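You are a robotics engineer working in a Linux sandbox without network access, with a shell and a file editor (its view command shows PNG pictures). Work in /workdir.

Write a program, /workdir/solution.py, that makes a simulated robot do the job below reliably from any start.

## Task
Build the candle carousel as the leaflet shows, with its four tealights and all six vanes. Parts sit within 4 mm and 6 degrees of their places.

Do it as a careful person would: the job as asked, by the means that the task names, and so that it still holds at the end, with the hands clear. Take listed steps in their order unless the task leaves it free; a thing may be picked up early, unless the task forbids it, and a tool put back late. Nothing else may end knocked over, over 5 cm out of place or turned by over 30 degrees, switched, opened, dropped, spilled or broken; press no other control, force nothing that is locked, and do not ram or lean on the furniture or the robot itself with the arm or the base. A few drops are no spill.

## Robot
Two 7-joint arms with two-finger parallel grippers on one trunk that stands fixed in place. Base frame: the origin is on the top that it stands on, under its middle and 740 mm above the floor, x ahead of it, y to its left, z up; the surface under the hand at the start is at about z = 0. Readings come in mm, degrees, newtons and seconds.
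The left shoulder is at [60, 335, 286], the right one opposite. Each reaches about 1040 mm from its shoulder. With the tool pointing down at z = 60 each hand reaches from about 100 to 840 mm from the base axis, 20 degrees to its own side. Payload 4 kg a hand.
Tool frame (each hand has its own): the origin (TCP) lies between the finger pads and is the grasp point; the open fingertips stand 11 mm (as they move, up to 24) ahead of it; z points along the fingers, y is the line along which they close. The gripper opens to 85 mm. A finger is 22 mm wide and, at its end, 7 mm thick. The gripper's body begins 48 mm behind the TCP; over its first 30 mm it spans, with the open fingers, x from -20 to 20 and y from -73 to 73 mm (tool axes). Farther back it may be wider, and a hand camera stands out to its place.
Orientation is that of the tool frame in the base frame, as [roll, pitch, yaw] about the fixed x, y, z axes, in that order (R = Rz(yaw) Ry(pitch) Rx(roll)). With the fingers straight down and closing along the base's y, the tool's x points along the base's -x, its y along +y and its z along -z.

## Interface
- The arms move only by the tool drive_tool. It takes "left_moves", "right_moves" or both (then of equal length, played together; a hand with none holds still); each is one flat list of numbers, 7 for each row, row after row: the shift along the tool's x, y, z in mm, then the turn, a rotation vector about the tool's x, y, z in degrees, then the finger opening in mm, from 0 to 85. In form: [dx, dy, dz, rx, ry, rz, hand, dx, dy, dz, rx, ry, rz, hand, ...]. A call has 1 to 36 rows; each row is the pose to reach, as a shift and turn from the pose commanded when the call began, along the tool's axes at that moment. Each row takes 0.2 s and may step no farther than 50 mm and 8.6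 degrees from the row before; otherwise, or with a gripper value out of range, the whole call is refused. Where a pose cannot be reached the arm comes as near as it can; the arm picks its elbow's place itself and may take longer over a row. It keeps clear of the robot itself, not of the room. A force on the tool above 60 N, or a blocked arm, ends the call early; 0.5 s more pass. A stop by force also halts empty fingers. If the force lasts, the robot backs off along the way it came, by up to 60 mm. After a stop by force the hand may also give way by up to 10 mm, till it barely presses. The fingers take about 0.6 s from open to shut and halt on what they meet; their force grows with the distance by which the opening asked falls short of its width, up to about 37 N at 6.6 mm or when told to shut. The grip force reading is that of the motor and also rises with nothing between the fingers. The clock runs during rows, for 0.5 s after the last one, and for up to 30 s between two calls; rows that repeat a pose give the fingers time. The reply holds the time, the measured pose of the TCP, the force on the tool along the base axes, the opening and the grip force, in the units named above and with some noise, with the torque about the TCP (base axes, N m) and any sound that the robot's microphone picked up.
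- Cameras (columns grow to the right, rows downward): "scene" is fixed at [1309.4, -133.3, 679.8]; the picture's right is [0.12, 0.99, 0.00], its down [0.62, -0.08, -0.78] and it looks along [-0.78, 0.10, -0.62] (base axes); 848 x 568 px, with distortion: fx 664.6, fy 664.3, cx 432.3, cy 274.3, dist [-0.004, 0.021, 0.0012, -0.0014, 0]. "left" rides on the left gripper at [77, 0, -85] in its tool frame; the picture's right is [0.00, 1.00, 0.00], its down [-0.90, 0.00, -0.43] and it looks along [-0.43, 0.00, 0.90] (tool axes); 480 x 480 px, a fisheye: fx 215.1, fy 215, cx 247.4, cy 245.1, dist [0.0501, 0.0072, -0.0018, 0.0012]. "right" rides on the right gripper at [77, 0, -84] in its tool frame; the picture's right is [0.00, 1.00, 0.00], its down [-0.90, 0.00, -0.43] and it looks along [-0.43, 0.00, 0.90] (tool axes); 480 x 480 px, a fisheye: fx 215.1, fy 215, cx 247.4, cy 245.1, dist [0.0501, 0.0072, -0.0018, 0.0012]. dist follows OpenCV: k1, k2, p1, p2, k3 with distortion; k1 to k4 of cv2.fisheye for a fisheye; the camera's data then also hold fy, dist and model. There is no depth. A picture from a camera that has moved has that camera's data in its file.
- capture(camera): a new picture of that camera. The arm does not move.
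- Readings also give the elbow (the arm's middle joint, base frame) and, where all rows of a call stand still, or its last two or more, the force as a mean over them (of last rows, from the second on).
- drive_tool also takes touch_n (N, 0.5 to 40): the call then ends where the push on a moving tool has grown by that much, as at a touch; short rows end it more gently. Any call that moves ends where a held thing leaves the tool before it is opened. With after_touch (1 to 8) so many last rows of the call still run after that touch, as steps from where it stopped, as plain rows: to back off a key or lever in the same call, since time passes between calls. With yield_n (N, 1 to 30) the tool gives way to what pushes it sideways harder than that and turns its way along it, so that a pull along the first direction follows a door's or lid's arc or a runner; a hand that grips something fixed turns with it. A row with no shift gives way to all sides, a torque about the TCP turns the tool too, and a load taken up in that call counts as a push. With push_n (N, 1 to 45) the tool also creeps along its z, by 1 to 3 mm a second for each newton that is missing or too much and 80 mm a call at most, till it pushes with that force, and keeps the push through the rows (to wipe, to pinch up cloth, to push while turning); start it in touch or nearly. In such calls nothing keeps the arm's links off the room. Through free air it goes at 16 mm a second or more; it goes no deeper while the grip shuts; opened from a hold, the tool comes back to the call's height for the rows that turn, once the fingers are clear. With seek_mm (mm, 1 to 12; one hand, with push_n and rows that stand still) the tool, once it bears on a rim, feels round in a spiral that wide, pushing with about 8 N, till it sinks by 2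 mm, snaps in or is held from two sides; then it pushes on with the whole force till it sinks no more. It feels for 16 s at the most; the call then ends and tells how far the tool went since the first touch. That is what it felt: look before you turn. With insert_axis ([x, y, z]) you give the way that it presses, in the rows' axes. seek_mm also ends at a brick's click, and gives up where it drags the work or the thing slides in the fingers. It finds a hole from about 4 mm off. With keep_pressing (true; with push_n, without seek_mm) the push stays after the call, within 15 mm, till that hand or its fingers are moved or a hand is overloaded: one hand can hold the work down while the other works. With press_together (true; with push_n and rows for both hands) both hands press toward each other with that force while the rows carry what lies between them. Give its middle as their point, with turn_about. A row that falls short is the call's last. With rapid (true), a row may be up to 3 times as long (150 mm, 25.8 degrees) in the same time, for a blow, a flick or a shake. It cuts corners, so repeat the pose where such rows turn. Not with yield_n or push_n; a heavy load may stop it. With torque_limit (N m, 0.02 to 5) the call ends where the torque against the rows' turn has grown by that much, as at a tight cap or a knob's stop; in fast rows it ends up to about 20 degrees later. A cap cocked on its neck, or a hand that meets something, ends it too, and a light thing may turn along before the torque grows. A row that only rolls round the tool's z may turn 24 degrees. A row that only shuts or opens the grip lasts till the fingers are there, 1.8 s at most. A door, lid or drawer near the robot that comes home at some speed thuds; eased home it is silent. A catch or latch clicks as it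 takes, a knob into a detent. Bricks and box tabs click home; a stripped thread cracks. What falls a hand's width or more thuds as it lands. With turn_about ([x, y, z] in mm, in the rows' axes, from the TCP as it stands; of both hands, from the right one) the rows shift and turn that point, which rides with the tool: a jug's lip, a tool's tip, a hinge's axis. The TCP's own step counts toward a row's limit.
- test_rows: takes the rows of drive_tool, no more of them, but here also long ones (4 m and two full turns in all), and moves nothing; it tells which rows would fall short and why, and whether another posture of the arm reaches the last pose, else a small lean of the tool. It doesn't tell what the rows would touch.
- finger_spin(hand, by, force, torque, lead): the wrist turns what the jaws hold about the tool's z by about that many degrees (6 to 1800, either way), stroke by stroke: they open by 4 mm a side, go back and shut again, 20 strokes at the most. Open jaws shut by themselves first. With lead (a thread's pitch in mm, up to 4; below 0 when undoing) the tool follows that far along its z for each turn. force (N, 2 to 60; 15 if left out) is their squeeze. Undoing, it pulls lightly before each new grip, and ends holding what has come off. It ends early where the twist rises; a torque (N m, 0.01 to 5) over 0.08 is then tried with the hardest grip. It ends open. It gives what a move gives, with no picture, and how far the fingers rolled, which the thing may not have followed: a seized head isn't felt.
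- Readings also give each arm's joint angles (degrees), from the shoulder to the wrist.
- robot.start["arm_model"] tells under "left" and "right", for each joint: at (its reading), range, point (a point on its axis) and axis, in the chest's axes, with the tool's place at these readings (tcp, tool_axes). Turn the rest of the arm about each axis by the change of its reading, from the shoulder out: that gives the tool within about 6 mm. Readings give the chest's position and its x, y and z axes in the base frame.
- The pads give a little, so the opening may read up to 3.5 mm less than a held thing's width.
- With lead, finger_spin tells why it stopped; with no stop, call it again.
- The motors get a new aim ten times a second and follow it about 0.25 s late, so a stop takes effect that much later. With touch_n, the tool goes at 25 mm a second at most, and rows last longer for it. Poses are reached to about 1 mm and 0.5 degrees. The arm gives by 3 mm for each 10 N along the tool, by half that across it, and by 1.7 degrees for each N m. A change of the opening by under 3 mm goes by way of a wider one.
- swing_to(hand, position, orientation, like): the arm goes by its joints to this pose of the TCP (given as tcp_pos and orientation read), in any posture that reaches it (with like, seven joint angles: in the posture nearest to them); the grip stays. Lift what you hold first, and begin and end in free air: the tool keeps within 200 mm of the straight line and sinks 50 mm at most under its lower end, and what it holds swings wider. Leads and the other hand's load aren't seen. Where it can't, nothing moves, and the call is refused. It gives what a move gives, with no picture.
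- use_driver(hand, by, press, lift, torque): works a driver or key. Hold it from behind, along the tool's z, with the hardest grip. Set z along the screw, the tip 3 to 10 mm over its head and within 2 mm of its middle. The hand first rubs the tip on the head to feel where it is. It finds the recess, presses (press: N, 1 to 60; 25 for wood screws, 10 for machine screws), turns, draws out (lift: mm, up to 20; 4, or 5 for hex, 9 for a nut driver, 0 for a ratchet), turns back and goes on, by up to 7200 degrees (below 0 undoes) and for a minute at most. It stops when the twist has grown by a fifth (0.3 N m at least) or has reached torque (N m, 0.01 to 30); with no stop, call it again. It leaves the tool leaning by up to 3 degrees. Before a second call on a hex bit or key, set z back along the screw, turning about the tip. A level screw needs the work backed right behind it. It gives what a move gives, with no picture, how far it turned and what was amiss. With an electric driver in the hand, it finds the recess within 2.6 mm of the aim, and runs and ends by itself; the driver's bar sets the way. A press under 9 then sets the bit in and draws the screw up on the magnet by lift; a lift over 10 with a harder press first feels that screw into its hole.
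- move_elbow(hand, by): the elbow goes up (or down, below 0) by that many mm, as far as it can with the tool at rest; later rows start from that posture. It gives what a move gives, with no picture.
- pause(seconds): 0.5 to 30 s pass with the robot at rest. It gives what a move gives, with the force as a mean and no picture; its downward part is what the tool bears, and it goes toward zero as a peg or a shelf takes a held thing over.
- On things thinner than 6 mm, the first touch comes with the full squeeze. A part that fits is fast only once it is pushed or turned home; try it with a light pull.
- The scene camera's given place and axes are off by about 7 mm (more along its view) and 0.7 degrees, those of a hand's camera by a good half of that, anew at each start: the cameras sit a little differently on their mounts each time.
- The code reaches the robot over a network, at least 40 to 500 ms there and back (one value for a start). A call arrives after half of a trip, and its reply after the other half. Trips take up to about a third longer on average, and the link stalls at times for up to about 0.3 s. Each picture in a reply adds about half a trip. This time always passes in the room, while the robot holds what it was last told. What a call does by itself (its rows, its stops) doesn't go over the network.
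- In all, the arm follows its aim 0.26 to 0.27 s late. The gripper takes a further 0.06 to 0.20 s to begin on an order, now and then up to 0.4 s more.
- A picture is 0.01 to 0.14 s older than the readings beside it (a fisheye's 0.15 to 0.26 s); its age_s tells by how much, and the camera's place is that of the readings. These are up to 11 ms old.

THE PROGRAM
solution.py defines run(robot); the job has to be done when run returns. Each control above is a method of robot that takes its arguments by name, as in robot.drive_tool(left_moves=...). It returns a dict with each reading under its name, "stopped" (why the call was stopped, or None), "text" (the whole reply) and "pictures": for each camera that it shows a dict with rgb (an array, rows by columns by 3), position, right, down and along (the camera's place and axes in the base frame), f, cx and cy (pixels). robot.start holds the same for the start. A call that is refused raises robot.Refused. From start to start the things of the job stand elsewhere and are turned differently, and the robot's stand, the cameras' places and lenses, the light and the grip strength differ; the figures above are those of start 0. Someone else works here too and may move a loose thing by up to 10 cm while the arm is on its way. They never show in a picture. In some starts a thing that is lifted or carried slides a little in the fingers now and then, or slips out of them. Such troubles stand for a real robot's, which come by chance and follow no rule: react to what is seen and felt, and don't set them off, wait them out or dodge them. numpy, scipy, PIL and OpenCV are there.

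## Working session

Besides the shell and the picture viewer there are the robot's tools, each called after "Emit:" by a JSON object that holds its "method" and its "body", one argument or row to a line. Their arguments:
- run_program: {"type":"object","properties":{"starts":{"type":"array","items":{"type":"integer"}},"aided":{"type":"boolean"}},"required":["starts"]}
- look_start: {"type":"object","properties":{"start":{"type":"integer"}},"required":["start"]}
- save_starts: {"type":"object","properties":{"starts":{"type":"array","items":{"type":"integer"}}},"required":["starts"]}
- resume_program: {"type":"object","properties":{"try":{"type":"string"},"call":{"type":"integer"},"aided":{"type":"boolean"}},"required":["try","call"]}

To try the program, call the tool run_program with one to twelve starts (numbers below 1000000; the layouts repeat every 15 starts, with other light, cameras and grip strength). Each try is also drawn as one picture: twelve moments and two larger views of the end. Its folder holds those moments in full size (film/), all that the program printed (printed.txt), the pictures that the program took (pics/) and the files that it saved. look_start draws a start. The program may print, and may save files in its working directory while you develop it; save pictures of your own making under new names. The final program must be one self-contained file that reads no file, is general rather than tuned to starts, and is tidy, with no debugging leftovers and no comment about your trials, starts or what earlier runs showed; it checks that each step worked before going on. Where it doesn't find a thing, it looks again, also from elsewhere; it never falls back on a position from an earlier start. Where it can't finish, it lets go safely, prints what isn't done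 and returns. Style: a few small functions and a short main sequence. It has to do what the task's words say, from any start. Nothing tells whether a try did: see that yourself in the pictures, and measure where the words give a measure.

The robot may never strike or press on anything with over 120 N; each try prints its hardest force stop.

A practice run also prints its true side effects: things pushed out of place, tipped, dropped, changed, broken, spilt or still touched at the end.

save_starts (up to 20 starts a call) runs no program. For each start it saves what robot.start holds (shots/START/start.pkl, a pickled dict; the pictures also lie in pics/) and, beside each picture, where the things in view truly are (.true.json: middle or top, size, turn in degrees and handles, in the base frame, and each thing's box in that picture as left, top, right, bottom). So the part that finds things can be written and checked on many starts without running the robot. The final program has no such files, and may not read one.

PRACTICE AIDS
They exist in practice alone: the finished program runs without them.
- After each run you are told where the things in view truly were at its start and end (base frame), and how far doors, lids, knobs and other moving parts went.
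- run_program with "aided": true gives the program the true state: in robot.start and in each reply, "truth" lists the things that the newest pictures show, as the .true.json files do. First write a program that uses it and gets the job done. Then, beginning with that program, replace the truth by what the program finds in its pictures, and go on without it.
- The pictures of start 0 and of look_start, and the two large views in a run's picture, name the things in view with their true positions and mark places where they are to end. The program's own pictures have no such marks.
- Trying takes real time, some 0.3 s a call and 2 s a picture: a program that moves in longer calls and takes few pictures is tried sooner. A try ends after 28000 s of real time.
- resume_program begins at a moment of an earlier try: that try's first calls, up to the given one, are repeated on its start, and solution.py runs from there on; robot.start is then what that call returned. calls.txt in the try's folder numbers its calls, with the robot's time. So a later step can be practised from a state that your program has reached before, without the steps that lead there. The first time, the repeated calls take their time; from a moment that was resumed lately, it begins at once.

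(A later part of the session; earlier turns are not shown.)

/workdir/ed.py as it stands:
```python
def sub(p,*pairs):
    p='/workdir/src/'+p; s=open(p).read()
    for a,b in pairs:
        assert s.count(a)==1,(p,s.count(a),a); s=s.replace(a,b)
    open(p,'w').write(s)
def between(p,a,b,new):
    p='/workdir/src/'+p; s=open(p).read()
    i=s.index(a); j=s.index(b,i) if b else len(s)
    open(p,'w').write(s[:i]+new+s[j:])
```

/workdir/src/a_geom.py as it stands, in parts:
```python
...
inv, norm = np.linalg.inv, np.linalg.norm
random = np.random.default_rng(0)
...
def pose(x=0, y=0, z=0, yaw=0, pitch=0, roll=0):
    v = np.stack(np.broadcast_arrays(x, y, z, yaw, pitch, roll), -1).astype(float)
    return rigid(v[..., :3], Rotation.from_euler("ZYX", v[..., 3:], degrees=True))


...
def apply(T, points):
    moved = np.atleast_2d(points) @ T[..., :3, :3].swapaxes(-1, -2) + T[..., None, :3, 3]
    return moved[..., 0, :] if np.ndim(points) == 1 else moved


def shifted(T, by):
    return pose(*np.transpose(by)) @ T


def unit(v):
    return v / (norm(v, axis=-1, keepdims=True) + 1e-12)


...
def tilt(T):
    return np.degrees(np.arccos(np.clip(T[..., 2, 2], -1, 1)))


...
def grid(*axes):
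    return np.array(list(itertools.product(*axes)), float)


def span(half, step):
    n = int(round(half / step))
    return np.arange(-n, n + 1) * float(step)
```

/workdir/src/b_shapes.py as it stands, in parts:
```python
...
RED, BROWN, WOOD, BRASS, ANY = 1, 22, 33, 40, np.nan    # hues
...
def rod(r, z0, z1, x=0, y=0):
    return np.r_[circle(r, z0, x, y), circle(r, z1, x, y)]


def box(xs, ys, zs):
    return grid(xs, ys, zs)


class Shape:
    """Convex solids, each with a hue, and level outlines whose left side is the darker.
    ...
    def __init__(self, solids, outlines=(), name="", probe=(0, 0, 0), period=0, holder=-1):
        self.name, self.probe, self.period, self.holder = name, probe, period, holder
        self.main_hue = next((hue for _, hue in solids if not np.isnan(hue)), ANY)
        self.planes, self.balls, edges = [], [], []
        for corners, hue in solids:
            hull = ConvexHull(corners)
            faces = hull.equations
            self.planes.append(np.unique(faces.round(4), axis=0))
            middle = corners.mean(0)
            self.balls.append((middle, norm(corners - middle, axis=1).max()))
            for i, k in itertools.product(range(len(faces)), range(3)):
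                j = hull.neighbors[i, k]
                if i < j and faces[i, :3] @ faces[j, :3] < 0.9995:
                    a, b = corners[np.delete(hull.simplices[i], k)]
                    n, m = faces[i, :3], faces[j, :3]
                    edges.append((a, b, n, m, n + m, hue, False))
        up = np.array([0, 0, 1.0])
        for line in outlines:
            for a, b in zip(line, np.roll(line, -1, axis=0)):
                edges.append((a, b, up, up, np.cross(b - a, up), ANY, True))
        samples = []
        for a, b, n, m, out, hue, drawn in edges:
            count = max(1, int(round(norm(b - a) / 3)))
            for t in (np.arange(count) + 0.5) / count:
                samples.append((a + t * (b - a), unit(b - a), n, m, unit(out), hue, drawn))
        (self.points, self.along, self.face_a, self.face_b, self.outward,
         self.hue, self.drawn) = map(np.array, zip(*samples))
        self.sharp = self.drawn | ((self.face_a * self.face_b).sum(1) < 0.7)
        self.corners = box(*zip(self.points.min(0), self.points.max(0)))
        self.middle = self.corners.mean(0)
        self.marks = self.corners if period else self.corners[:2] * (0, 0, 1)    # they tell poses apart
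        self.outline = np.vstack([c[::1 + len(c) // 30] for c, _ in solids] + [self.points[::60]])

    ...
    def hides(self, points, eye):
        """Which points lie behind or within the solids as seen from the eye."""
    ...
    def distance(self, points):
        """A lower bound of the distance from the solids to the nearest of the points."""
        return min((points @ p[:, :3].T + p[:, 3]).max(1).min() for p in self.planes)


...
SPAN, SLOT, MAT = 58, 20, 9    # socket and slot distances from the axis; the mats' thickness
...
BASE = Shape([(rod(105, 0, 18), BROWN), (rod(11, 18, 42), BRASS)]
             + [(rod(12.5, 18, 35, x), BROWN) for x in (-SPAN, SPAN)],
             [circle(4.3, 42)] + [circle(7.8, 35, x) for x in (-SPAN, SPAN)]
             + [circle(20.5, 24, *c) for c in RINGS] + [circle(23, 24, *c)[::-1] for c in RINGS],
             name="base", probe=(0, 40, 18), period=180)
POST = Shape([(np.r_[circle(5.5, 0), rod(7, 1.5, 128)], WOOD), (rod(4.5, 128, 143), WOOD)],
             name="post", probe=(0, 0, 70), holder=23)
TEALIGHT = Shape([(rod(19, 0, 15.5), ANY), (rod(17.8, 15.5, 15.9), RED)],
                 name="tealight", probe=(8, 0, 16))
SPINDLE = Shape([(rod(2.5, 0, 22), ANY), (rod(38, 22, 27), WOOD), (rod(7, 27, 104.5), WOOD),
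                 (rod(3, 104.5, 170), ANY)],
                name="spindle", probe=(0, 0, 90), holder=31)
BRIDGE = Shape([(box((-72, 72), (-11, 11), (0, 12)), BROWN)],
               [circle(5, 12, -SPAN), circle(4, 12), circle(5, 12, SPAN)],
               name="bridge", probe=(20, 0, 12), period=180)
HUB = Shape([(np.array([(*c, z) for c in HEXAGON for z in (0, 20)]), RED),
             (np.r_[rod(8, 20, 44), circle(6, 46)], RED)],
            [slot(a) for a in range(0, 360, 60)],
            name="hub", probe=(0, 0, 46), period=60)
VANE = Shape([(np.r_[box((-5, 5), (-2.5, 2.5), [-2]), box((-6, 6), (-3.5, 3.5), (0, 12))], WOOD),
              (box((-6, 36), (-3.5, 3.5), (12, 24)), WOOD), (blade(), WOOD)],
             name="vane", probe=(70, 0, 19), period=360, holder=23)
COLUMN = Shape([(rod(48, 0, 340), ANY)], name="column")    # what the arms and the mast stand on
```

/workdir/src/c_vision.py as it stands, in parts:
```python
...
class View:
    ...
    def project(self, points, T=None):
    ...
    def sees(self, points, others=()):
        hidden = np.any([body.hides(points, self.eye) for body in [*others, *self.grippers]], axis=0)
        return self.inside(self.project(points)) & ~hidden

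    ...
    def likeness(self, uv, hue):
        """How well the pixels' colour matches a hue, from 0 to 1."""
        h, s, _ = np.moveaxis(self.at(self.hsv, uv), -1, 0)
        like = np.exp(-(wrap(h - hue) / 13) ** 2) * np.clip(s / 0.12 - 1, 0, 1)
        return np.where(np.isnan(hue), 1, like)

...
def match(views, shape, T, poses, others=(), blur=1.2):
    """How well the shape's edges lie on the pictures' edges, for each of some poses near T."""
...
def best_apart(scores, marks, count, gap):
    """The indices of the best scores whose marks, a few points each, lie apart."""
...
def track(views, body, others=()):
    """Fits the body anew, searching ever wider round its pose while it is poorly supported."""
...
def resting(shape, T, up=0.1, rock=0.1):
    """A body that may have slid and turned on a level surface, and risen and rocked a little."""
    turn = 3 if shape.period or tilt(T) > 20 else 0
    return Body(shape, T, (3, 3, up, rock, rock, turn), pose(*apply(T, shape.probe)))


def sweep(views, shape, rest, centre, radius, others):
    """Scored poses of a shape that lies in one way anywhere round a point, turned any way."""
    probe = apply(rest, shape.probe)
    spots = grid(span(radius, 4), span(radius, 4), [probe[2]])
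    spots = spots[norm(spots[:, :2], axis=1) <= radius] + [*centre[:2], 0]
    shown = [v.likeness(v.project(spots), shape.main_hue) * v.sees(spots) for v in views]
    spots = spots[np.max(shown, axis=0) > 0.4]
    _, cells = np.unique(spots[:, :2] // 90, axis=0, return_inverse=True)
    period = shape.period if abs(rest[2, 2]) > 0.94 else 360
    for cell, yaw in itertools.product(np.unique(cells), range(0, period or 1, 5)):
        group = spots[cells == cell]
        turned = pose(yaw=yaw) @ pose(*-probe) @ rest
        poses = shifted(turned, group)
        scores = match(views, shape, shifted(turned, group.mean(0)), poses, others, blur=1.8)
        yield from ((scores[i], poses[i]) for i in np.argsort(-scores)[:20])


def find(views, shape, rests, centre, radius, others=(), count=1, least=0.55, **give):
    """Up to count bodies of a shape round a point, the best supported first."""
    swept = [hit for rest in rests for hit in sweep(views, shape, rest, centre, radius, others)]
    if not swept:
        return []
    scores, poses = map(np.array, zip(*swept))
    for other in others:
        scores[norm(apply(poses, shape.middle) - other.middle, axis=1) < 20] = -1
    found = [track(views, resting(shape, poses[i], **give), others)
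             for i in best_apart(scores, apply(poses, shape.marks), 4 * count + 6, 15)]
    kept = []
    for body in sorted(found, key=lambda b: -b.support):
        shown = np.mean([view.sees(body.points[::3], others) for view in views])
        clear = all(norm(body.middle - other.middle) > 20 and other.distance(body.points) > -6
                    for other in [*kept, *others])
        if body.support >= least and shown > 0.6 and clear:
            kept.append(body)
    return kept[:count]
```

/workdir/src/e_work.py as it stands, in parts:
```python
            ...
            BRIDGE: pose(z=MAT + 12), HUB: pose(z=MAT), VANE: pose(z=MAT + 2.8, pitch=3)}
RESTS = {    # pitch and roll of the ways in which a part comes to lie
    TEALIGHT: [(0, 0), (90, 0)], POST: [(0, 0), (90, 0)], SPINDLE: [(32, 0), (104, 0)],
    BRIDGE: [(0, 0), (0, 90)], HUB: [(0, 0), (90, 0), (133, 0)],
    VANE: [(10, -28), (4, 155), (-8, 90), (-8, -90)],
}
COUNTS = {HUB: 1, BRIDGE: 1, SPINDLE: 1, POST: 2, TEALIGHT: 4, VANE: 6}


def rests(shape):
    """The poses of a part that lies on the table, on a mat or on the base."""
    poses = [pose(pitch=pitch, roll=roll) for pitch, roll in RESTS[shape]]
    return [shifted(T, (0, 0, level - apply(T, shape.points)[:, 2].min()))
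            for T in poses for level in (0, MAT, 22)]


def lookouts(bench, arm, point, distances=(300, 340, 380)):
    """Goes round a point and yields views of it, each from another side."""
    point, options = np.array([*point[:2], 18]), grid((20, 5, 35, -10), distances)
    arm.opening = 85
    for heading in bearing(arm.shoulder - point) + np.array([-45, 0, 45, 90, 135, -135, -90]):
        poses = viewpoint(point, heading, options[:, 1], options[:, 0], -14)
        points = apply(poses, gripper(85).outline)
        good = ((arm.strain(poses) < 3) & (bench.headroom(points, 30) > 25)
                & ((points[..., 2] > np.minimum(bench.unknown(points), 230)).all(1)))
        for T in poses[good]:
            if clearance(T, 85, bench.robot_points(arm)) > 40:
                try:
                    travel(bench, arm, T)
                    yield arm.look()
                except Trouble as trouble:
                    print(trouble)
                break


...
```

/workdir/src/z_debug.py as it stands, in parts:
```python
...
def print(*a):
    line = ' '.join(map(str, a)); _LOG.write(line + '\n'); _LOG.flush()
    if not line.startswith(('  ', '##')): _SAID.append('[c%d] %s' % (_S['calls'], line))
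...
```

View /workdir/v/a.png

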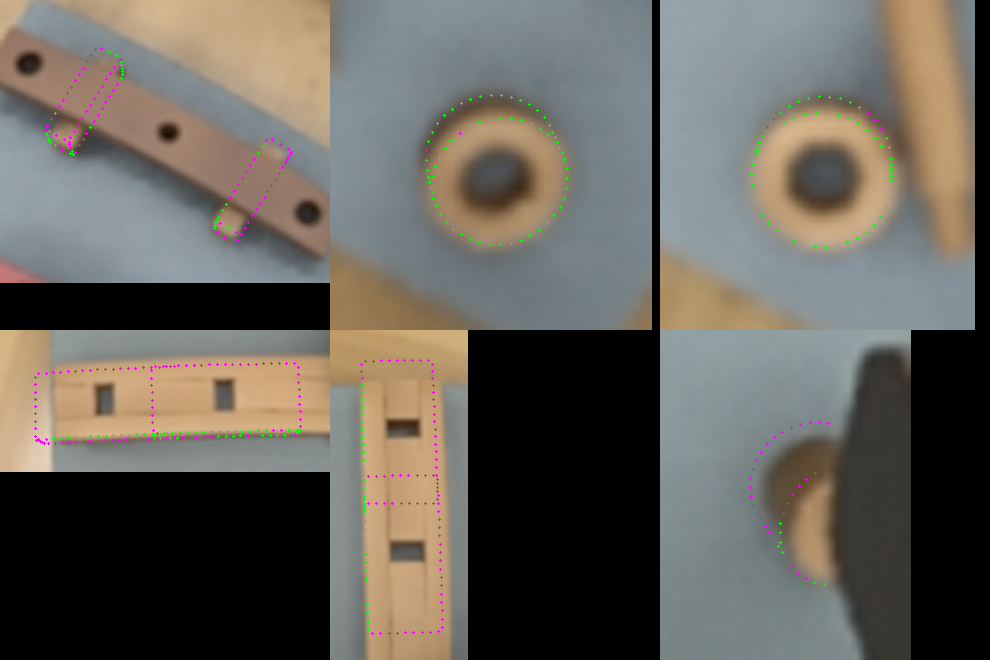

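```bash
cd /workdir && python3 - <<'E'
from ed import *
sub('b_shapes.py',('''        self.planes, self.balls, edges = [], [], []
''','''        self.planes, self.balls, edges, patches = [], [], [], []
'''),('''            for i, k in itertools.product(range(len(faces)), range(3)):
''','''            for triangle in corners[hull.simplices]:
                count = random.poisson(norm(np.cross(*np.diff(triangle, axis=0))) / 80)
                patches += [(p, hue) for p in random.dirichlet((1, 1, 1), count) @ triangle]
            for i, k in itertools.product(range(len(faces)), range(3)):
'''),('''        self.sharp = self.drawn''','''        self.patches, self.patch_hue = map(np.array, zip(*patches))    # points on the faces
        self.sharp = self.drawn'''),
('''COLUMN = Shape([(rod(48, 0, 340), ANY)], name="column")    # what the arms and the mast stand on
''','''COLUMN = Shape([(rod(48, 0, 340), ANY)], name="column")    # what the arms and the mast stand on
HOLDERS = {    # what the parts are laid out in
    POST: Shape([(rod(14.5, MAT, 23), ANY)]), SPINDLE: Shape([(rod(10, MAT, 31), ANY)]),
    BRIDGE: Shape([(box((x - 5, x + 5), (-18, 18), (MAT, 21)), ANY) for x in (-36, 36)]),
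    VANE: Shape([(box((-14, 14), (-23, 23), (MAT, 23)), ANY)]),
}
'''))
between('c_vision.py','def sweep(',None,'''def sweep(views, shape, rest, centre, radius, others):
    """Scores and poses of a shape that lies in one way anywhere round a point, turned any way."""
    probe = apply(rest, shape.probe)
    spots = grid(span(radius, 4), span(radius, 4), [probe[2]])
    spots = spots[norm(spots[:, :2], axis=1) <= radius] + [*centre[:2], 0]
    for base in (b for b in others if b.shape is BASE):
        spots[norm((spots - base.middle)[:, :2], axis=1) < 105, 2] += 17
    hue = shape.main_hue if tilt(rest) < 45 else ANY
    spots = spots[np.max([v.likeness(v.project(spots), hue) * v.sees(spots) for v in views], axis=0) > 0.4]
    _, cells = np.unique(spots[:, :2] // 120, axis=0, return_inverse=True)
    period = shape.period if abs(rest[2, 2]) > 0.94 else 360
    for cell, yaw in itertools.product(np.unique(cells), range(0, period or 1, 5)):
        group = spots[cells == cell]
        turned = pose(yaw=yaw) @ pose(*-probe) @ rest
        poses = shifted(turned, group)
        scores = match(views, shape, shifted(turned, group.mean(0)), poses, blur=1.8)
        best = np.argsort(-scores)[:12 if period else 60]
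        yield scores[best], poses[best]


def presence(views, body, others):
    """How much of a body's near side the pictures show in its colours; 0 where it is in another."""
    points, hues = apply(body.T, body.shape.patches), body.shape.patch_hue
    if any(norm(body.middle - other.middle) < 20 or other.distance(points) < -5 for other in others):
        return 0
    shown = []
    for view in views:
        like = np.where(np.isnan(hues), 0.6, view.likeness(view.project(points), hues))
        shown += list((like * view.sees(points, others))[~body.hides(points, view.eye)])
    return np.mean(shown)


def find(views, shape, rests, centre, radius, others=(), count=1, least=0.55, **give):
    """Up to count bodies of a shape round a point, the best supported first."""
    swept = [hits for rest in rests for hits in sweep(views, shape, rest, centre, radius, others)]
    if not swept:
        return []
    scores, poses = map(np.concatenate, zip(*swept))
    rough = {resting(shape, poses[i], **give): scores[i]
             for i in best_apart(scores, apply(poses, shape.marks), 150, 10)}
    likely = sorted(rough, key=lambda body: -rough[body] * presence(views, body, others) ** 0.5)
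    found, kept = [track(views, body, others) for body in likely[:3 * count + 7]], []
    for body in found:
        body.support *= min(1, presence(views, body, others) / 0.7) ** 0.5
    for body in sorted(found, key=lambda body: -body.support):
        if body.support >= least and presence(views, body, kept):
            kept.append(body)
    return kept[:count]


''')
between('e_work.py','RESTS = {','def lookouts','''RESTS = {    # pitch and roll of the ways in which a part comes to lie
    TEALIGHT: [(0, 0), (90, 0), (180, 0)], POST: [(0, 0), (90, 0)], SPINDLE: [(32, 0), (104, 0)],
    BRIDGE: [(0, 0), (0, 90)], HUB: [(0, 0), (90, 0), (133, 0)],
    VANE: [(-4, -28), (4, 155), (-8, 115), (-8, -75)],
}
COUNTS = {HUB: 1, BRIDGE: 1, SPINDLE: 1, POST: 2, TEALIGHT: 4, VANE: 6}


def rests(shape):
    """The poses of a part that lies at a height between the table's and a mat's."""
    poses = [pose(pitch=pitch, roll=roll) for pitch, roll in RESTS[shape]]
    return [shifted(T, (0, 0, MAT / 2 - apply(T, shape.points)[:, 2].min())) for T in poses]


''')
E
python3 - <<'E'
from dev import *
# stable rests of each shape on a plane
for sh in (VANE,HUB,SPINDLE):
    P=sh.points;h=ConvexHull(P)
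    com={VANE:np.array([42,0,17.]),HUB:np.array([0,0,11.5]),SPINDLE:np.array([0,0,45.])}[sh]
    eq=np.unique(h.equations.round(3),axis=0);out=[]
    for e in eq:
        n=e[:3];on=P[abs(P@n+e[3])<0.15];foot=com-(com@n+e[3])*n
        u=unit(np.cross(n,[.3,.5,.8]));v=np.cross(n,u)
        try: h2=ConvexHull(np.c_[on@u,on@v])
        except Exception: continue
        m=(h2.equations@[foot@u,foot@v,1]).max()
        if m<0.5:
            up=-n; out.append((round(np.degrees(np.arcsin(-up[0]))),round(np.degrees(np.arctan2(up[1],up[2]))),round(np.degrees(np.arccos(up[2]))),round(-m,1),round(-(com@n+e[3]),1)))
    seen=set();print(sh.name,'pitch roll tilt margin comheight',[o for o in out if not ((o[2] if sh is not VANE else (o[0]//4,o[1]//6)) in seen or seen.add(o[2] if sh is not VANE else (o[0]//4,o[1]//6)))])
E
```

```text
vane pitch roll tilt margin comheight [(-90, 0, 90, np.float64(3.5), np.float64(48.0)), (-8, 90, 90, np.float64(0.1), np.float64(10.1)), (-8, -90, 90, np.float64(4.0), np.float64(10.1)), (-7, 97, 97, np.float64(-0.3), np.float64(10.0)), (-1, -64, 64, np.float64(0.2), np.float64(11.1)), (0, -63, 63, np.float64(0.4), np.float64(11.1)), (0, 136, 136, np.float64(-0.2), np.float64(7.5)), (0, 172, 172, np.float64(-0.2), np.float64(7.4)), (5, 158, 157, np.float64(-0.4), np.float64(7.2)), (5, 152, 152, np.float64(-0.3), np.float64(7.2)), (9, -34, 35, np.float64(0.4), np.float64(10.7)), (10, -28, 30, np.float64(1.8), np.float64(10.6)), (90, -180, 90, np.float64(0.3), np.float64(56.0))]
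hub pitch roll tilt margin comheight [(-90, 0, 90, np.float64(8.5), np.float64(30.0)), (-47, 180, 133, np.float64(9.1), np.float64(27.8)), (-37, 156, 137, np.float64(0.9), np.float64(29.3)), (0, 0, 0, np.float64(30.0), np.float64(11.5)), (0, -180, 180, np.float64(5.9), np.float64(34.5))]
spindle pitch roll tilt margin comheight [(-76, 180, 104, np.float64(1.3), np.float64(32.5)), (-32, 0, 32, np.float64(2.8), np.float64(39.5)), (0, 0, 0, np.float64(2.5), np.float64(45.0)), (0, 180, 180, np.float64(2.9), np.float64(125.0))]
```

```bash
cd /workdir && ls && wc -l src/*.py && cat build.sh && cat src/a_geom.py src/b_shapes.py
```

```text
__pycache__
build.sh
cases.py
dev.py
ed.py
explib.py
geo.py
lg.sh
m1.txt
m2.txt
m_base.py
m_col.py
m_dim.py
m_side.py
m_vane.py
mock.py
mont.py
pics
runs
shots
solution.py
src
src_old1
src_old2
start0
t.py
t_find.py
t_post.py
t_scan.py
t_sight.py
t_wrist.py
ticks.py
v
xb.pkl
   86 src/a_geom.py
  156 src/b_shapes.py
  279 src/c_vision.py
  347 src/d_arm.py
  138 src/e_work.py
  399 src/f_grasp.py
  130 src/z_debug.py
 1535 total
# [DROPS='[{...}]'] sh build.sh [checkpoint file]
cd /workdir; cat src/[a-z]_*.py > solution.py
if [ -n "$DROPS" ]; then sed -i "s/^_DROPS = .*# DROPS/_DROPS = $DROPS/" solution.py; fi
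if [ -n "$1" ]; then echo "_RESUME = pickle.loads(base64.b64decode('$(base64 -w0 $1)'))" >> solution.py; else echo "_RESUME = None" >> solution.py; fi
python3 -m py_compile solution.py
"""Builds the candle carousel: tealights and posts, spindle, bridge, hub, vanes.

Every part has a small solid model. Its edges are fitted to the pictures of the hand
cameras where it lies, while it is held and after it is let go, so that each grasp and each
insertion is aimed by what was just seen and is checked afterwards. One hand works while the
other watches from the side. Units are mm, degrees and newtons.
"""
import collections
import functools
import itertools

import cv2
import numpy as np
from scipy.spatial import ConvexHull, cKDTree
from scipy.spatial.transform import Rotation

inv, norm = np.linalg.inv, np.linalg.norm
random = np.random.default_rng(0)


# ------------------------------------------------------------------ geometry
# A pose is a 4 x 4 matrix. These helpers also take and give stacks of poses.

def rigid(shift, turn):
    T = np.zeros((*shift.shape[:-1], 4, 4))
    T[..., :3, :3], T[..., :3, 3], T[..., 3, 3] = turn.as_matrix(), shift, 1
    return T


def pose(x=0, y=0, z=0, yaw=0, pitch=0, roll=0):
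    v = np.stack(np.broadcast_arrays(x, y, z, yaw, pitch, roll), -1).astype(float)
    return rigid(v[..., :3], Rotation.from_euler("ZYX", v[..., 3:], degrees=True))


def twist(v):
    """The pose for a shift and a rotation vector."""
    v = np.array(v, float)
    return rigid(v[..., :3], Rotation.from_rotvec(v[..., 3:], degrees=True))


def untwist(T):
    return np.r_[T[:3, 3], Rotation.from_matrix(T[:3, :3]).as_rotvec(degrees=True)]


def apply(T, points):
    moved = np.atleast_2d(points) @ T[..., :3, :3].swapaxes(-1, -2) + T[..., None, :3, 3]
    return moved[..., 0, :] if np.ndim(points) == 1 else moved


def shifted(T, by):
    return pose(*np.transpose(by)) @ T


def unit(v):
    return v / (norm(v, axis=-1, keepdims=True) + 1e-12)


def bearing(v):
    return np.degrees(np.arctan2(v[..., 1], v[..., 0]))


def toward(angle):
    return np.array([np.cos(np.radians(angle)), np.sin(np.radians(angle)), 0])


def wrap(angle, period=360):
    return (angle + period / 2) % period - period / 2


def tilt(T):
    return np.degrees(np.arccos(np.clip(T[..., 2, 2], -1, 1)))


def over(value, limit):
    return np.maximum(0, value - limit)


def grid(*axes):
    return np.array(list(itertools.product(*axes)), float)


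def span(half, step):
    n = int(round(half / step))
    return np.arange(-n, n + 1) * float(step)


# ------------------------------------------------------------------ shapes

RED, BROWN, WOOD, BRASS, ANY = 1, 22, 33, 40, np.nan    # hues


def circle(r, z, x=0, y=0):
    a = np.linspace(0, 2 * np.pi, 24 if r < 12 else 40 if r < 50 else 90, endpoint=False)
    return np.c_[x + r * np.cos(a), y + r * np.sin(a), np.full(len(a), z)]


def rod(r, z0, z1, x=0, y=0):
    return np.r_[circle(r, z0, x, y), circle(r, z1, x, y)]


def box(xs, ys, zs):
    return grid(xs, ys, zs)


class Shape:
    """Convex solids, each with a hue, and level outlines whose left side is the darker.

    The probe is a point that shows the shape's main hue. The shape looks the same after a
    turn by its period about z; a round one has none. Upright on its mat, it is hidden up to
    the height of its holder.
    """

    def __init__(self, solids, outlines=(), name="", probe=(0, 0, 0), period=0, holder=-1):
        self.name, self.probe, self.period, self.holder = name, probe, period, holder
        self.main_hue = next((hue for _, hue in solids if not np.isnan(hue)), ANY)
        self.planes, self.balls, edges, patches = [], [], [], []
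        for corners, hue in solids:
            hull = ConvexHull(corners)
            faces = hull.equations
            self.planes.append(np.unique(faces.round(4), axis=0))
            middle = corners.mean(0)
            self.balls.append((middle, norm(corners - middle, axis=1).max()))
            for triangle in corners[hull.simplices]:
                count = random.poisson(norm(np.cross(*np.diff(triangle, axis=0))) / 80)
                patches += [(p, hue) for p in random.dirichlet((1, 1, 1), count) @ triangle]
            for i, k in itertools.product(range(len(faces)), range(3)):
                j = hull.neighbors[i, k]
                if i < j and faces[i, :3] @ faces[j, :3] < 0.9995:
                    a, b = corners[np.delete(hull.simplices[i], k)]
                    n, m = faces[i, :3], faces[j, :3]
                    edges.append((a, b, n, m, n + m, hue, False))
        up = np.array([0, 0, 1.0])
        for line in outlines:
            for a, b in zip(line, np.roll(line, -1, axis=0)):
                edges.append((a, b, up, up, np.cross(b - a, up), ANY, True))
        samples = []
        for a, b, n, m, out, hue, drawn in edges:
            count = max(1, int(round(norm(b - a) / 3)))
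            for t in (np.arange(count) + 0.5) / count:
                samples.append((a + t * (b - a), unit(b - a), n, m, unit(out), hue, drawn))
        (self.points, self.along, self.face_a, self.face_b, self.outward,
         self.hue, self.drawn) = map(np.array, zip(*samples))
        self.patches, self.patch_hue = map(np.array, zip(*patches))    # points on the faces
        self.sharp = self.drawn | ((self.face_a * self.face_b).sum(1) < 0.7)
        self.corners = box(*zip(self.points.min(0), self.points.max(0)))
        self.middle = self.corners.mean(0)
        self.marks = self.corners if period else self.corners[:2] * (0, 0, 1)    # they tell poses apart
        self.outline = np.vstack([c[::1 + len(c) // 30] for c, _ in solids] + [self.points[::60]])

    def facing(self, eye):
        """The edge samples that are outlines or creases as seen from the eye."""
        ray = unit(eye - self.points)
        a, b = (ray * self.face_a).sum(1), (ray * self.face_b).sum(1)
        return np.flatnonzero((a * b < 0) | (self.sharp & (np.minimum(a, b) > 0.12)))

    def hides(self, points, eye):
        """Which points lie behind or within the solids as seen from the eye."""
        hidden = np.zeros(len(points), bool)
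        rays = unit(points - eye)
        for planes, (middle, radius) in zip(self.planes, self.balls):
            near = np.flatnonzero((rays @ (middle - eye)) ** 2 > norm(middle - eye) ** 2 - radius ** 2)
            if len(near) == 0:
                continue
            start = points[near] @ planes[:, :3].T + planes[:, 3] + 0.25
            slope = (eye - points[near]) @ planes[:, :3].T
            t = -start / np.where(abs(slope) < 1e-9, 1e-9, slope)
            enter = np.where(slope <= -1e-9, t, 0).max(1, initial=0)
            leave = np.where(slope > -1e-9, t, 1).min(1, initial=1)
            hidden[near] |= enter < leave
        return hidden

    def distance(self, points):
        """A lower bound of the distance from the solids to the nearest of the points."""
        return min((points @ p[:, :3].T + p[:, 3]).max(1).min() for p in self.planes)


def slot(angle):
    corners = [[SLOT + dx * 6.3, dy * 3.8, 20] for dx, dy in ((-1, -1), (1, -1), (1, 1), (-1, 1))]
    return apply(pose(yaw=angle), corners)


def blade():
    outline = [(32, 6), (89, 18), (95.5, 11), (98, 3)]
    corners = [(x, s * y, z) for x, y in outline for s in (-1, 1) for z in (-1.2, 1.2)]
    return apply(pose(z=18, roll=25), corners)


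def fingertip(opening):
    """How far the fingertips stand ahead of the TCP."""
    return np.sqrt(57 ** 2 - (opening / 2 - 6) ** 2) - 33


@functools.cache
def gripper(opening, with_camera=True):
    tip, y = fingertip(opening), opening / 2
    solids = [box((-20, 20), (-40, 40), (-78, -48)), rod(46, -310, -90),
              box((-66, -38), (-16, 16), (-115, -82))]
    for side in ([1, 1, 1], [1, -1, 1]):
        solids.append(np.r_[box((-11.5, 11.5), (y, y + 8), [tip + 0.5]),
                            box((-11.5, 11.5), (y, y + 15), [tip - 38])] * side)
        solids.append(np.r_[box((-19, 19), (y + 1, y + 30), [tip - 33]),
                            box((-20, 20), (6, 54 + y / 2), (-78, -55))] * side)
    if with_camera:
        solids.append(box((58, 104), (-18, 18), (-125, -76)))
    return Shape([(corners, ANY) for corners in solids])


SPAN, SLOT, MAT = 58, 20, 9    # socket and slot distances from the axis; the mats' thickness
RINGS = [76 * toward(a)[:2] for a in (50, 130, 230, 310)]
HEXAGON = [34.64 * toward(a)[:2] for a in range(30, 390, 60)]

BASE = Shape([(rod(105, 0, 18), BROWN), (rod(11, 18, 42), BRASS)]
             + [(rod(12.5, 18, 35, x), BROWN) for x in (-SPAN, SPAN)],
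             [circle(4.3, 42)] + [circle(7.8, 35, x) for x in (-SPAN, SPAN)]
             + [circle(20.5, 24, *c) for c in RINGS] + [circle(23, 24, *c)[::-1] for c in RINGS],
             name="base", probe=(0, 40, 18), period=180)
POST = Shape([(np.r_[circle(5.5, 0), rod(7, 1.5, 128)], WOOD), (rod(4.5, 128, 143), WOOD)],
             name="post", probe=(0, 0, 70), holder=23)
TEALIGHT = Shape([(rod(19, 0, 15.5), ANY), (rod(17.8, 15.5, 15.9), RED)],
                 name="tealight", probe=(8, 0, 16))
SPINDLE = Shape([(rod(2.5, 0, 22), ANY), (rod(38, 22, 27), WOOD), (rod(7, 27, 104.5), WOOD),
                 (rod(3, 104.5, 170), ANY)],
                name="spindle", probe=(0, 0, 90), holder=31)
BRIDGE = Shape([(box((-72, 72), (-11, 11), (0, 12)), BROWN)],
               [circle(5, 12, -SPAN), circle(4, 12), circle(5, 12, SPAN)],
               name="bridge", probe=(20, 0, 12), period=180)
HUB = Shape([(np.array([(*c, z) for c in HEXAGON for z in (0, 20)]), RED),
             (np.r_[rod(8, 20, 44), circle(6, 46)], RED)],
            [slot(a) for a in range(0, 360, 60)],
            name="hub", probe=(0, 0, 46), period=60)
VANE = Shape([(np.r_[box((-5, 5), (-2.5, 2.5), [-2]), box((-6, 6), (-3.5, 3.5), (0, 12))], WOOD),
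              (box((-6, 36), (-3.5, 3.5), (12, 24)), WOOD), (blade(), WOOD)],
             name="vane", probe=(70, 0, 19), period=360, holder=23)
COLUMN = Shape([(rod(48, 0, 340), ANY)], name="column")    # what the arms and the mast stand on
HOLDERS = {    # what the parts are laid out in
    POST: Shape([(rod(14.5, MAT, 23), ANY)]), SPINDLE: Shape([(rod(10, MAT, 31), ANY)]),
    BRIDGE: Shape([(box((x - 5, x + 5), (-18, 18), (MAT, 21)), ANY) for x in (-36, 36)]),
    VANE: Shape([(box((-14, 14), (-23, 23), (MAT, 23)), ANY)]),
}
```

```bash
cd /workdir && cat src/c_vision.py
```

```text
# ------------------------------------------------------------------ vision

class Body:
    """A shape at a pose. A fit may move it by about `give`, along and about the axes of `frame`."""

    def __init__(self, shape, T, give=(0,) * 6, frame=None):
        self.shape, self.T, self.give = shape, T, np.array(give, float)
        self.frame = pose(*T[:3, 3]) if frame is None else frame
        self.support = 0.0

    @property
    def points(self):
        return apply(self.T, self.shape.points)

    @property
    def middle(self):
        return apply(self.T, self.shape.middle)

    def hides(self, points, eye):
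        return self.shape.hides(apply(inv(self.T), points), apply(inv(self.T), eye))

    def distance(self, points):
        return self.shape.distance(apply(inv(self.T), points))

    def moved(self, v):
        return self.frame @ twist(v) @ inv(self.frame) @ self.T


class View:
    """A picture of a fisheye hand camera, with the camera's pose."""

    def __init__(self, picture, hand, mount):
        self.hand, self.lens = hand, picture
        u, _, v = np.linalg.svd(np.array([picture[k] for k in ("right", "down", "along")]).T)
        self.T = pose(*picture["position"])
        self.T[:3, :3] = u @ v
        self.T = self.T @ mount
        self.rgb = np.asarray(picture["rgb"], np.float32)
        self.hsv = cv2.cvtColor(cv2.GaussianBlur(self.rgb, (0, 0), 0.7) / 255, cv2.COLOR_RGB2HSV)
        self.grippers, self.maps = [], {}

    @property
    def eye(self):
        return self.T[:3, 3]

    def project(self, points, T=None):
        T = self.T if T is None else T
        q = (points - T[:3, 3]) @ T[:3, :3]
        r = np.hypot(q[..., 0], q[..., 1]) + 1e-9
        angle = np.arctan2(r, q[..., 2])
        scale = angle * np.polyval([*self.lens["dist"][::-1], 1], np.minimum(angle, 1.4) ** 2) / r
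        return np.stack([self.lens["f"] * scale * q[..., 0] + self.lens["cx"],
                         self.lens["fy"] * scale * q[..., 1] + self.lens["cy"]], -1)

    def inside(self, uv):
        size = np.array(self.rgb.shape[1::-1])
        return norm(uv - size / 2, axis=-1) < size.min() / 2 - 4

    def sees(self, points, others=()):
        hidden = np.any([body.hides(points, self.eye) for body in [*others, *self.grippers]], axis=0)
        return self.inside(self.project(points)) & ~hidden

    def at(self, image, uv):
        u, v = np.moveaxis(np.rint(uv).astype(int), -1, 0)
        return image[v.clip(0, image.shape[0] - 1), u.clip(0, image.shape[1] - 1)]

    def likeness(self, uv, hue):
        """How well the pixels' colour matches a hue, from 0 to 1."""
        h, s, _ = np.moveaxis(self.at(self.hsv, uv), -1, 0)
        like = np.exp(-(wrap(h - hue) / 13) ** 2) * np.clip(s / 0.12 - 1, 0, 1)
        return np.where(np.isnan(hue), 1, like)

    def grain(self, blur):
        """Per pixel, the direction of the nearest edge as a double-angle vector, up to length 1."""
        if blur not in self.maps:
            image = cv2.GaussianBlur(np.log(self.rgb + 30), (0, 0), 0.6)
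            gx, gy = (cv2.Sobel(image, cv2.CV_32F, i, 1 - i, scale=1 / 8) for i in (1, 0))
            xx, yy, xy = (cv2.GaussianBlur((a * b).sum(2), (0, 0), blur)
                          for a, b in ((gx, gx), (gy, gy), (gx, gy)))
            self.maps[blur] = np.dstack([xx - yy, 2 * xy]) / (xx + yy + 0.004)[..., None]
        return self.maps[blur]

    def samples(self, shape, T, others=()):
        """The visible edge samples of a shape: indices, pixels and outward normals."""
        eye = apply(inv(T), self.eye)
        index = shape.facing(eye)
        index = index[~shape.hides(shape.points[index], eye)]
        if tilt(T) < 8:
            index = index[apply(T, shape.points[index])[:, 2] > shape.holder]
        for other in [*others, *self.grippers]:
            index = index[~other.hides(apply(T, shape.points[index]), self.eye)]
        uv, ahead, out = (self.project(apply(T, shape.points[index] + 0.1 * d))
                          for d in (0, shape.along[index], shape.outward[index]))
        normal = unit(ahead - uv)[:, ::-1] * [1, -1]
        normal *= np.where(((out - uv) * normal).sum(1) < 0, -1, 1)[:, None]
        keep = self.inside(uv)
        return index[keep], uv[keep], normal[keep]

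    def edges(self, shape, index, uv, normal, reach):
        """For each sample, the best edge along its normal: offset in pixels and quality."""
        steps = span(reach + 1, 0.25)
        profile = 0
        for side in (-0.8, 0, 0.8):
            q = (uv + side * normal[:, ::-1] * [1, -1])[:, None] + steps[:, None] * normal[:, None]
            profile += cv2.remap(self.rgb, q.astype(np.float32), None, cv2.INTER_CUBIC) / 3
        change, steps = profile[:, 4:] - profile[:, :-4], steps[2:-2]
        rise = np.where(shape.drawn[index, None], np.maximum(change @ [0.7, 0.7, 0.1], 0),
                        norm(change, axis=2))
        contrast = rise / (profile[:, 2:-2].mean(2) + 30)
        within = uv[:, None] + (steps[:, None] - 1.5) * normal[:, None]
        quality = (contrast ** 2 / (contrast ** 2 + 0.1 ** 2)
                   * (0.15 + 0.85 * self.likeness(within, shape.hue[index, None])))
        peak = (rise[:, 1:-1] >= rise[:, :-2]) & (rise[:, 1:-1] > rise[:, 2:])
        best = (peak * (quality * np.exp(-0.7 * (steps / reach) ** 2))[:, 1:-1]).argmax(1) + 1
        rows = np.arange(len(uv))
        a, b, c = (rise[rows, best + k] for k in (-1, 0, 1))
        fine = np.clip(0.5 * (a - c) / np.minimum(a - 2 * b + c, -1e-6), -1, 1)
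        return steps[best] + 0.25 * fine, quality[rows, best] * peak[rows, best - 1]


def match(views, shape, T, poses, others=(), blur=1.2):
    """How well the shape's edges lie on the pictures' edges, for each of some poses near T."""
    total, count = np.zeros(len(poses)), 0
    for view in views:
        index, _, normal = view.samples(shape, T, others)
        every = max(1, len(index) // 50)
        index, normal = index[::every], normal[::every]
        uv = view.project(apply(poses, shape.points[index]))
        double = np.c_[normal[:, 0] ** 2 - normal[:, 1] ** 2, 2 * normal.prod(1)]
        score = (view.at(view.grain(blur), uv) * double).sum(2).clip(0, 1)
        colour = view.likeness(uv - (1 + blur) * normal, shape.hue[index])
        total += (score * (0.15 + 0.85 * colour)).sum(1) * every
        count += len(index) * every
    return total / (count + 10)


def best_apart(scores, marks, count, gap):
    """The indices of the best scores whose marks, a few points each, lie apart."""
    scores, chosen = scores.copy(), []
    while len(chosen) < count and scores.max() > -1:
        chosen.append(scores.argmax())
        scores[norm(marks - marks[chosen[-1]], axis=-1).max(1) < gap] = -1
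    return chosen


def guesses(views, body, others, wide):
    """A few poses that suit the pictures, drawn from within `wide` times the body's give."""
    moves = wide * body.give * random.uniform(-1, 1, (int(1000 * wide), 6))
    lever = norm(apply(inv(body.frame) @ body.T, body.shape.corners), axis=1).max()
    nudge = np.minimum(body.give / 2, np.repeat([1, 60 / lever], 3))
    for blur, count, scatter in ((1.8, 16, 1.2), (1.2, 8, 0.5), (1.2, 4, 0)):
        poses = body.moved(moves)
        scores = match(views, body.shape, body.T, poses, others, blur)
        best = best_apart(scores, apply(poses, body.shape.marks), count, 2.5)
        moves = np.repeat(moves[best], 80, axis=0)
        moves += scatter * nudge * random.normal(size=moves.shape)
    return poses[best]


def refine(views, bodies, others=(), camera_give=None, reaches=(2.5, 2, 1.5, 1.2, 1.2)):
    """Fits the bodies' poses to the edges, and with camera_give also each hand's camera.

    Sets each body's support, the share of its edges that were found. Returns the cameras'
    corrections by hand.
    """
    hands = sorted({view.hand for view in views})
    give = np.concatenate([b.give for b in bodies] + [camera_give or (0,) * 6] * len(hands))
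    x = np.zeros((len(bodies) + len(hands), 6))
    starts = [Body(b.shape, b.T, frame=b.frame) for b in bodies]
    cameras = [view.T for view in views]
    for reach in reaches:
        J, misses, weights, found = [], [], [], np.zeros((len(bodies), 2))
        for (view, camera), (i, body) in itertools.product(zip(views, cameras), enumerate(bodies)):
            rest = [b for b in [*bodies, *others] if b is not body]
            index, uv, normal = view.samples(body.shape, body.T, rest)
            if len(index) == 0:
                continue
            miss, quality = view.edges(body.shape, index, uv, normal, reach)
            found[i] += (np.minimum(1, 2 * quality) * (abs(miss) < 0.9)).sum(), len(index)
            points, j = body.shape.points[index], len(bodies) + hands.index(view.hand)
            rows = np.zeros((len(index), *x.shape))
            for k, step in enumerate(0.01 * np.eye(6)):
                by_body = view.project(apply(starts[i].moved(x[i] + step), points))
                by_camera = view.project(apply(body.T, points), camera @ twist(x[j] + step))
                rows[:, i, k], rows[:, j, k] = (100 * ((q - uv) * normal).sum(1)
                                                for q in (by_body, by_camera))
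            J.append(rows.reshape(len(index), -1) * give)
            misses.append(miss)
            weights.append(quality)
        if not J:
            break
        J, miss, quality = np.vstack(J), np.concatenate(misses), np.concatenate(weights)
        known, step = x.ravel() / np.maximum(give, 1e-9), np.zeros(len(give))
        for _ in range(6):
            w = quality / (1 + ((miss - J @ step) / (0.35 * reach)) ** 2) ** 2
            step = np.linalg.solve(J.T * w @ J + np.eye(len(give)), J.T @ (w * miss) - known)
        x += (step * give).reshape(x.shape)
        for body, start, v, (good, seen) in zip(bodies, starts, x, found):
            body.T, body.support = start.moved(v), good / (seen + 3)
        for view, camera in zip(views, cameras):
            view.T = camera @ twist(x[len(bodies) + hands.index(view.hand)])
    return {hand: twist(v) for hand, v in zip(hands, x[len(bodies):])}


def track(views, body, others=()):
    """Fits the body anew, searching ever wider round its pose while it is poorly supported."""
    def fitted(T):
        trial = Body(body.shape, T, body.give, body.frame)
        refine(views, [trial], others)
        return trial

    def merit(trial):
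        way = apply(trial.T, body.shape.corners) - apply(body.T, body.shape.corners)
        return trial.support - 0.02 * np.sqrt(norm(way, axis=1).mean())

    best = fitted(body.T)
    for wide, enough in ((2, 0.88), (6, 0.65)):
        if best.support < enough:
            best = max([best, *map(fitted, guesses(views, body, others, wide))], key=merit)
    body.T, body.support = best.T, best.support
    return body


def resting(shape, T, up=0.1, rock=0.1):
    """A body that may have slid and turned on a level surface, and risen and rocked a little."""
    turn = 3 if shape.period or tilt(T) > 20 else 0
    return Body(shape, T, (3, 3, up, rock, rock, turn), pose(*apply(T, shape.probe)))


def sweep(views, shape, rest, centre, radius, others):
    """Scores and poses of a shape that lies in one way anywhere round a point, turned any way."""
    probe = apply(rest, shape.probe)
    spots = grid(span(radius, 4), span(radius, 4), [probe[2]])
    spots = spots[norm(spots[:, :2], axis=1) <= radius] + [*centre[:2], 0]
    for base in (b for b in others if b.shape is BASE):
        spots[norm((spots - base.middle)[:, :2], axis=1) < 105, 2] += 17
    hue = shape.main_hue if tilt(rest) < 45 else ANY
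    spots = spots[np.max([v.likeness(v.project(spots), hue) * v.sees(spots) for v in views], axis=0) > 0.4]
    _, cells = np.unique(spots[:, :2] // 120, axis=0, return_inverse=True)
    period = shape.period if abs(rest[2, 2]) > 0.94 else 360
    for cell, yaw in itertools.product(np.unique(cells), range(0, period or 1, 5)):
        group = spots[cells == cell]
        turned = pose(yaw=yaw) @ pose(*-probe) @ rest
        poses = shifted(turned, group)
        scores = match(views, shape, shifted(turned, group.mean(0)), poses, blur=1.8)
        best = np.argsort(-scores)[:12 if period else 60]
        yield scores[best], poses[best]


def presence(views, body, others):
    """How much of a body's near side the pictures show in its colours; 0 where it is in another."""
    points, hues = apply(body.T, body.shape.patches), body.shape.patch_hue
    if any(norm(body.middle - other.middle) < 20 or other.distance(points) < -5 for other in others):
        return 0
    shown = []
    for view in views:
        like = np.where(np.isnan(hues), 0.6, view.likeness(view.project(points), hues))
        shown += list((like * view.sees(points, others))[~body.hides(points, view.eye)])
    return np.mean(shown)


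def find(views, shape, rests, centre, radius, others=(), count=1, least=0.55, **give):
    """Up to count bodies of a shape round a point, the best supported first."""
    swept = [hits for rest in rests for hits in sweep(views, shape, rest, centre, radius, others)]
    if not swept:
        return []
    scores, poses = map(np.concatenate, zip(*swept))
    rough = {resting(shape, poses[i], **give): scores[i]
             for i in best_apart(scores, apply(poses, shape.marks), 150, 10)}
    likely = sorted(rough, key=lambda body: -rough[body] * presence(views, body, others) ** 0.5)
    found, kept = [track(views, body, others) for body in likely[:3 * count + 7]], []
    for body in found:
        body.support *= min(1, presence(views, body, others) / 0.7) ** 0.5
    for body in sorted(found, key=lambda body: -body.support):
        if body.support >= least and presence(views, body, kept):
            kept.append(body)
    return kept[:count]
```

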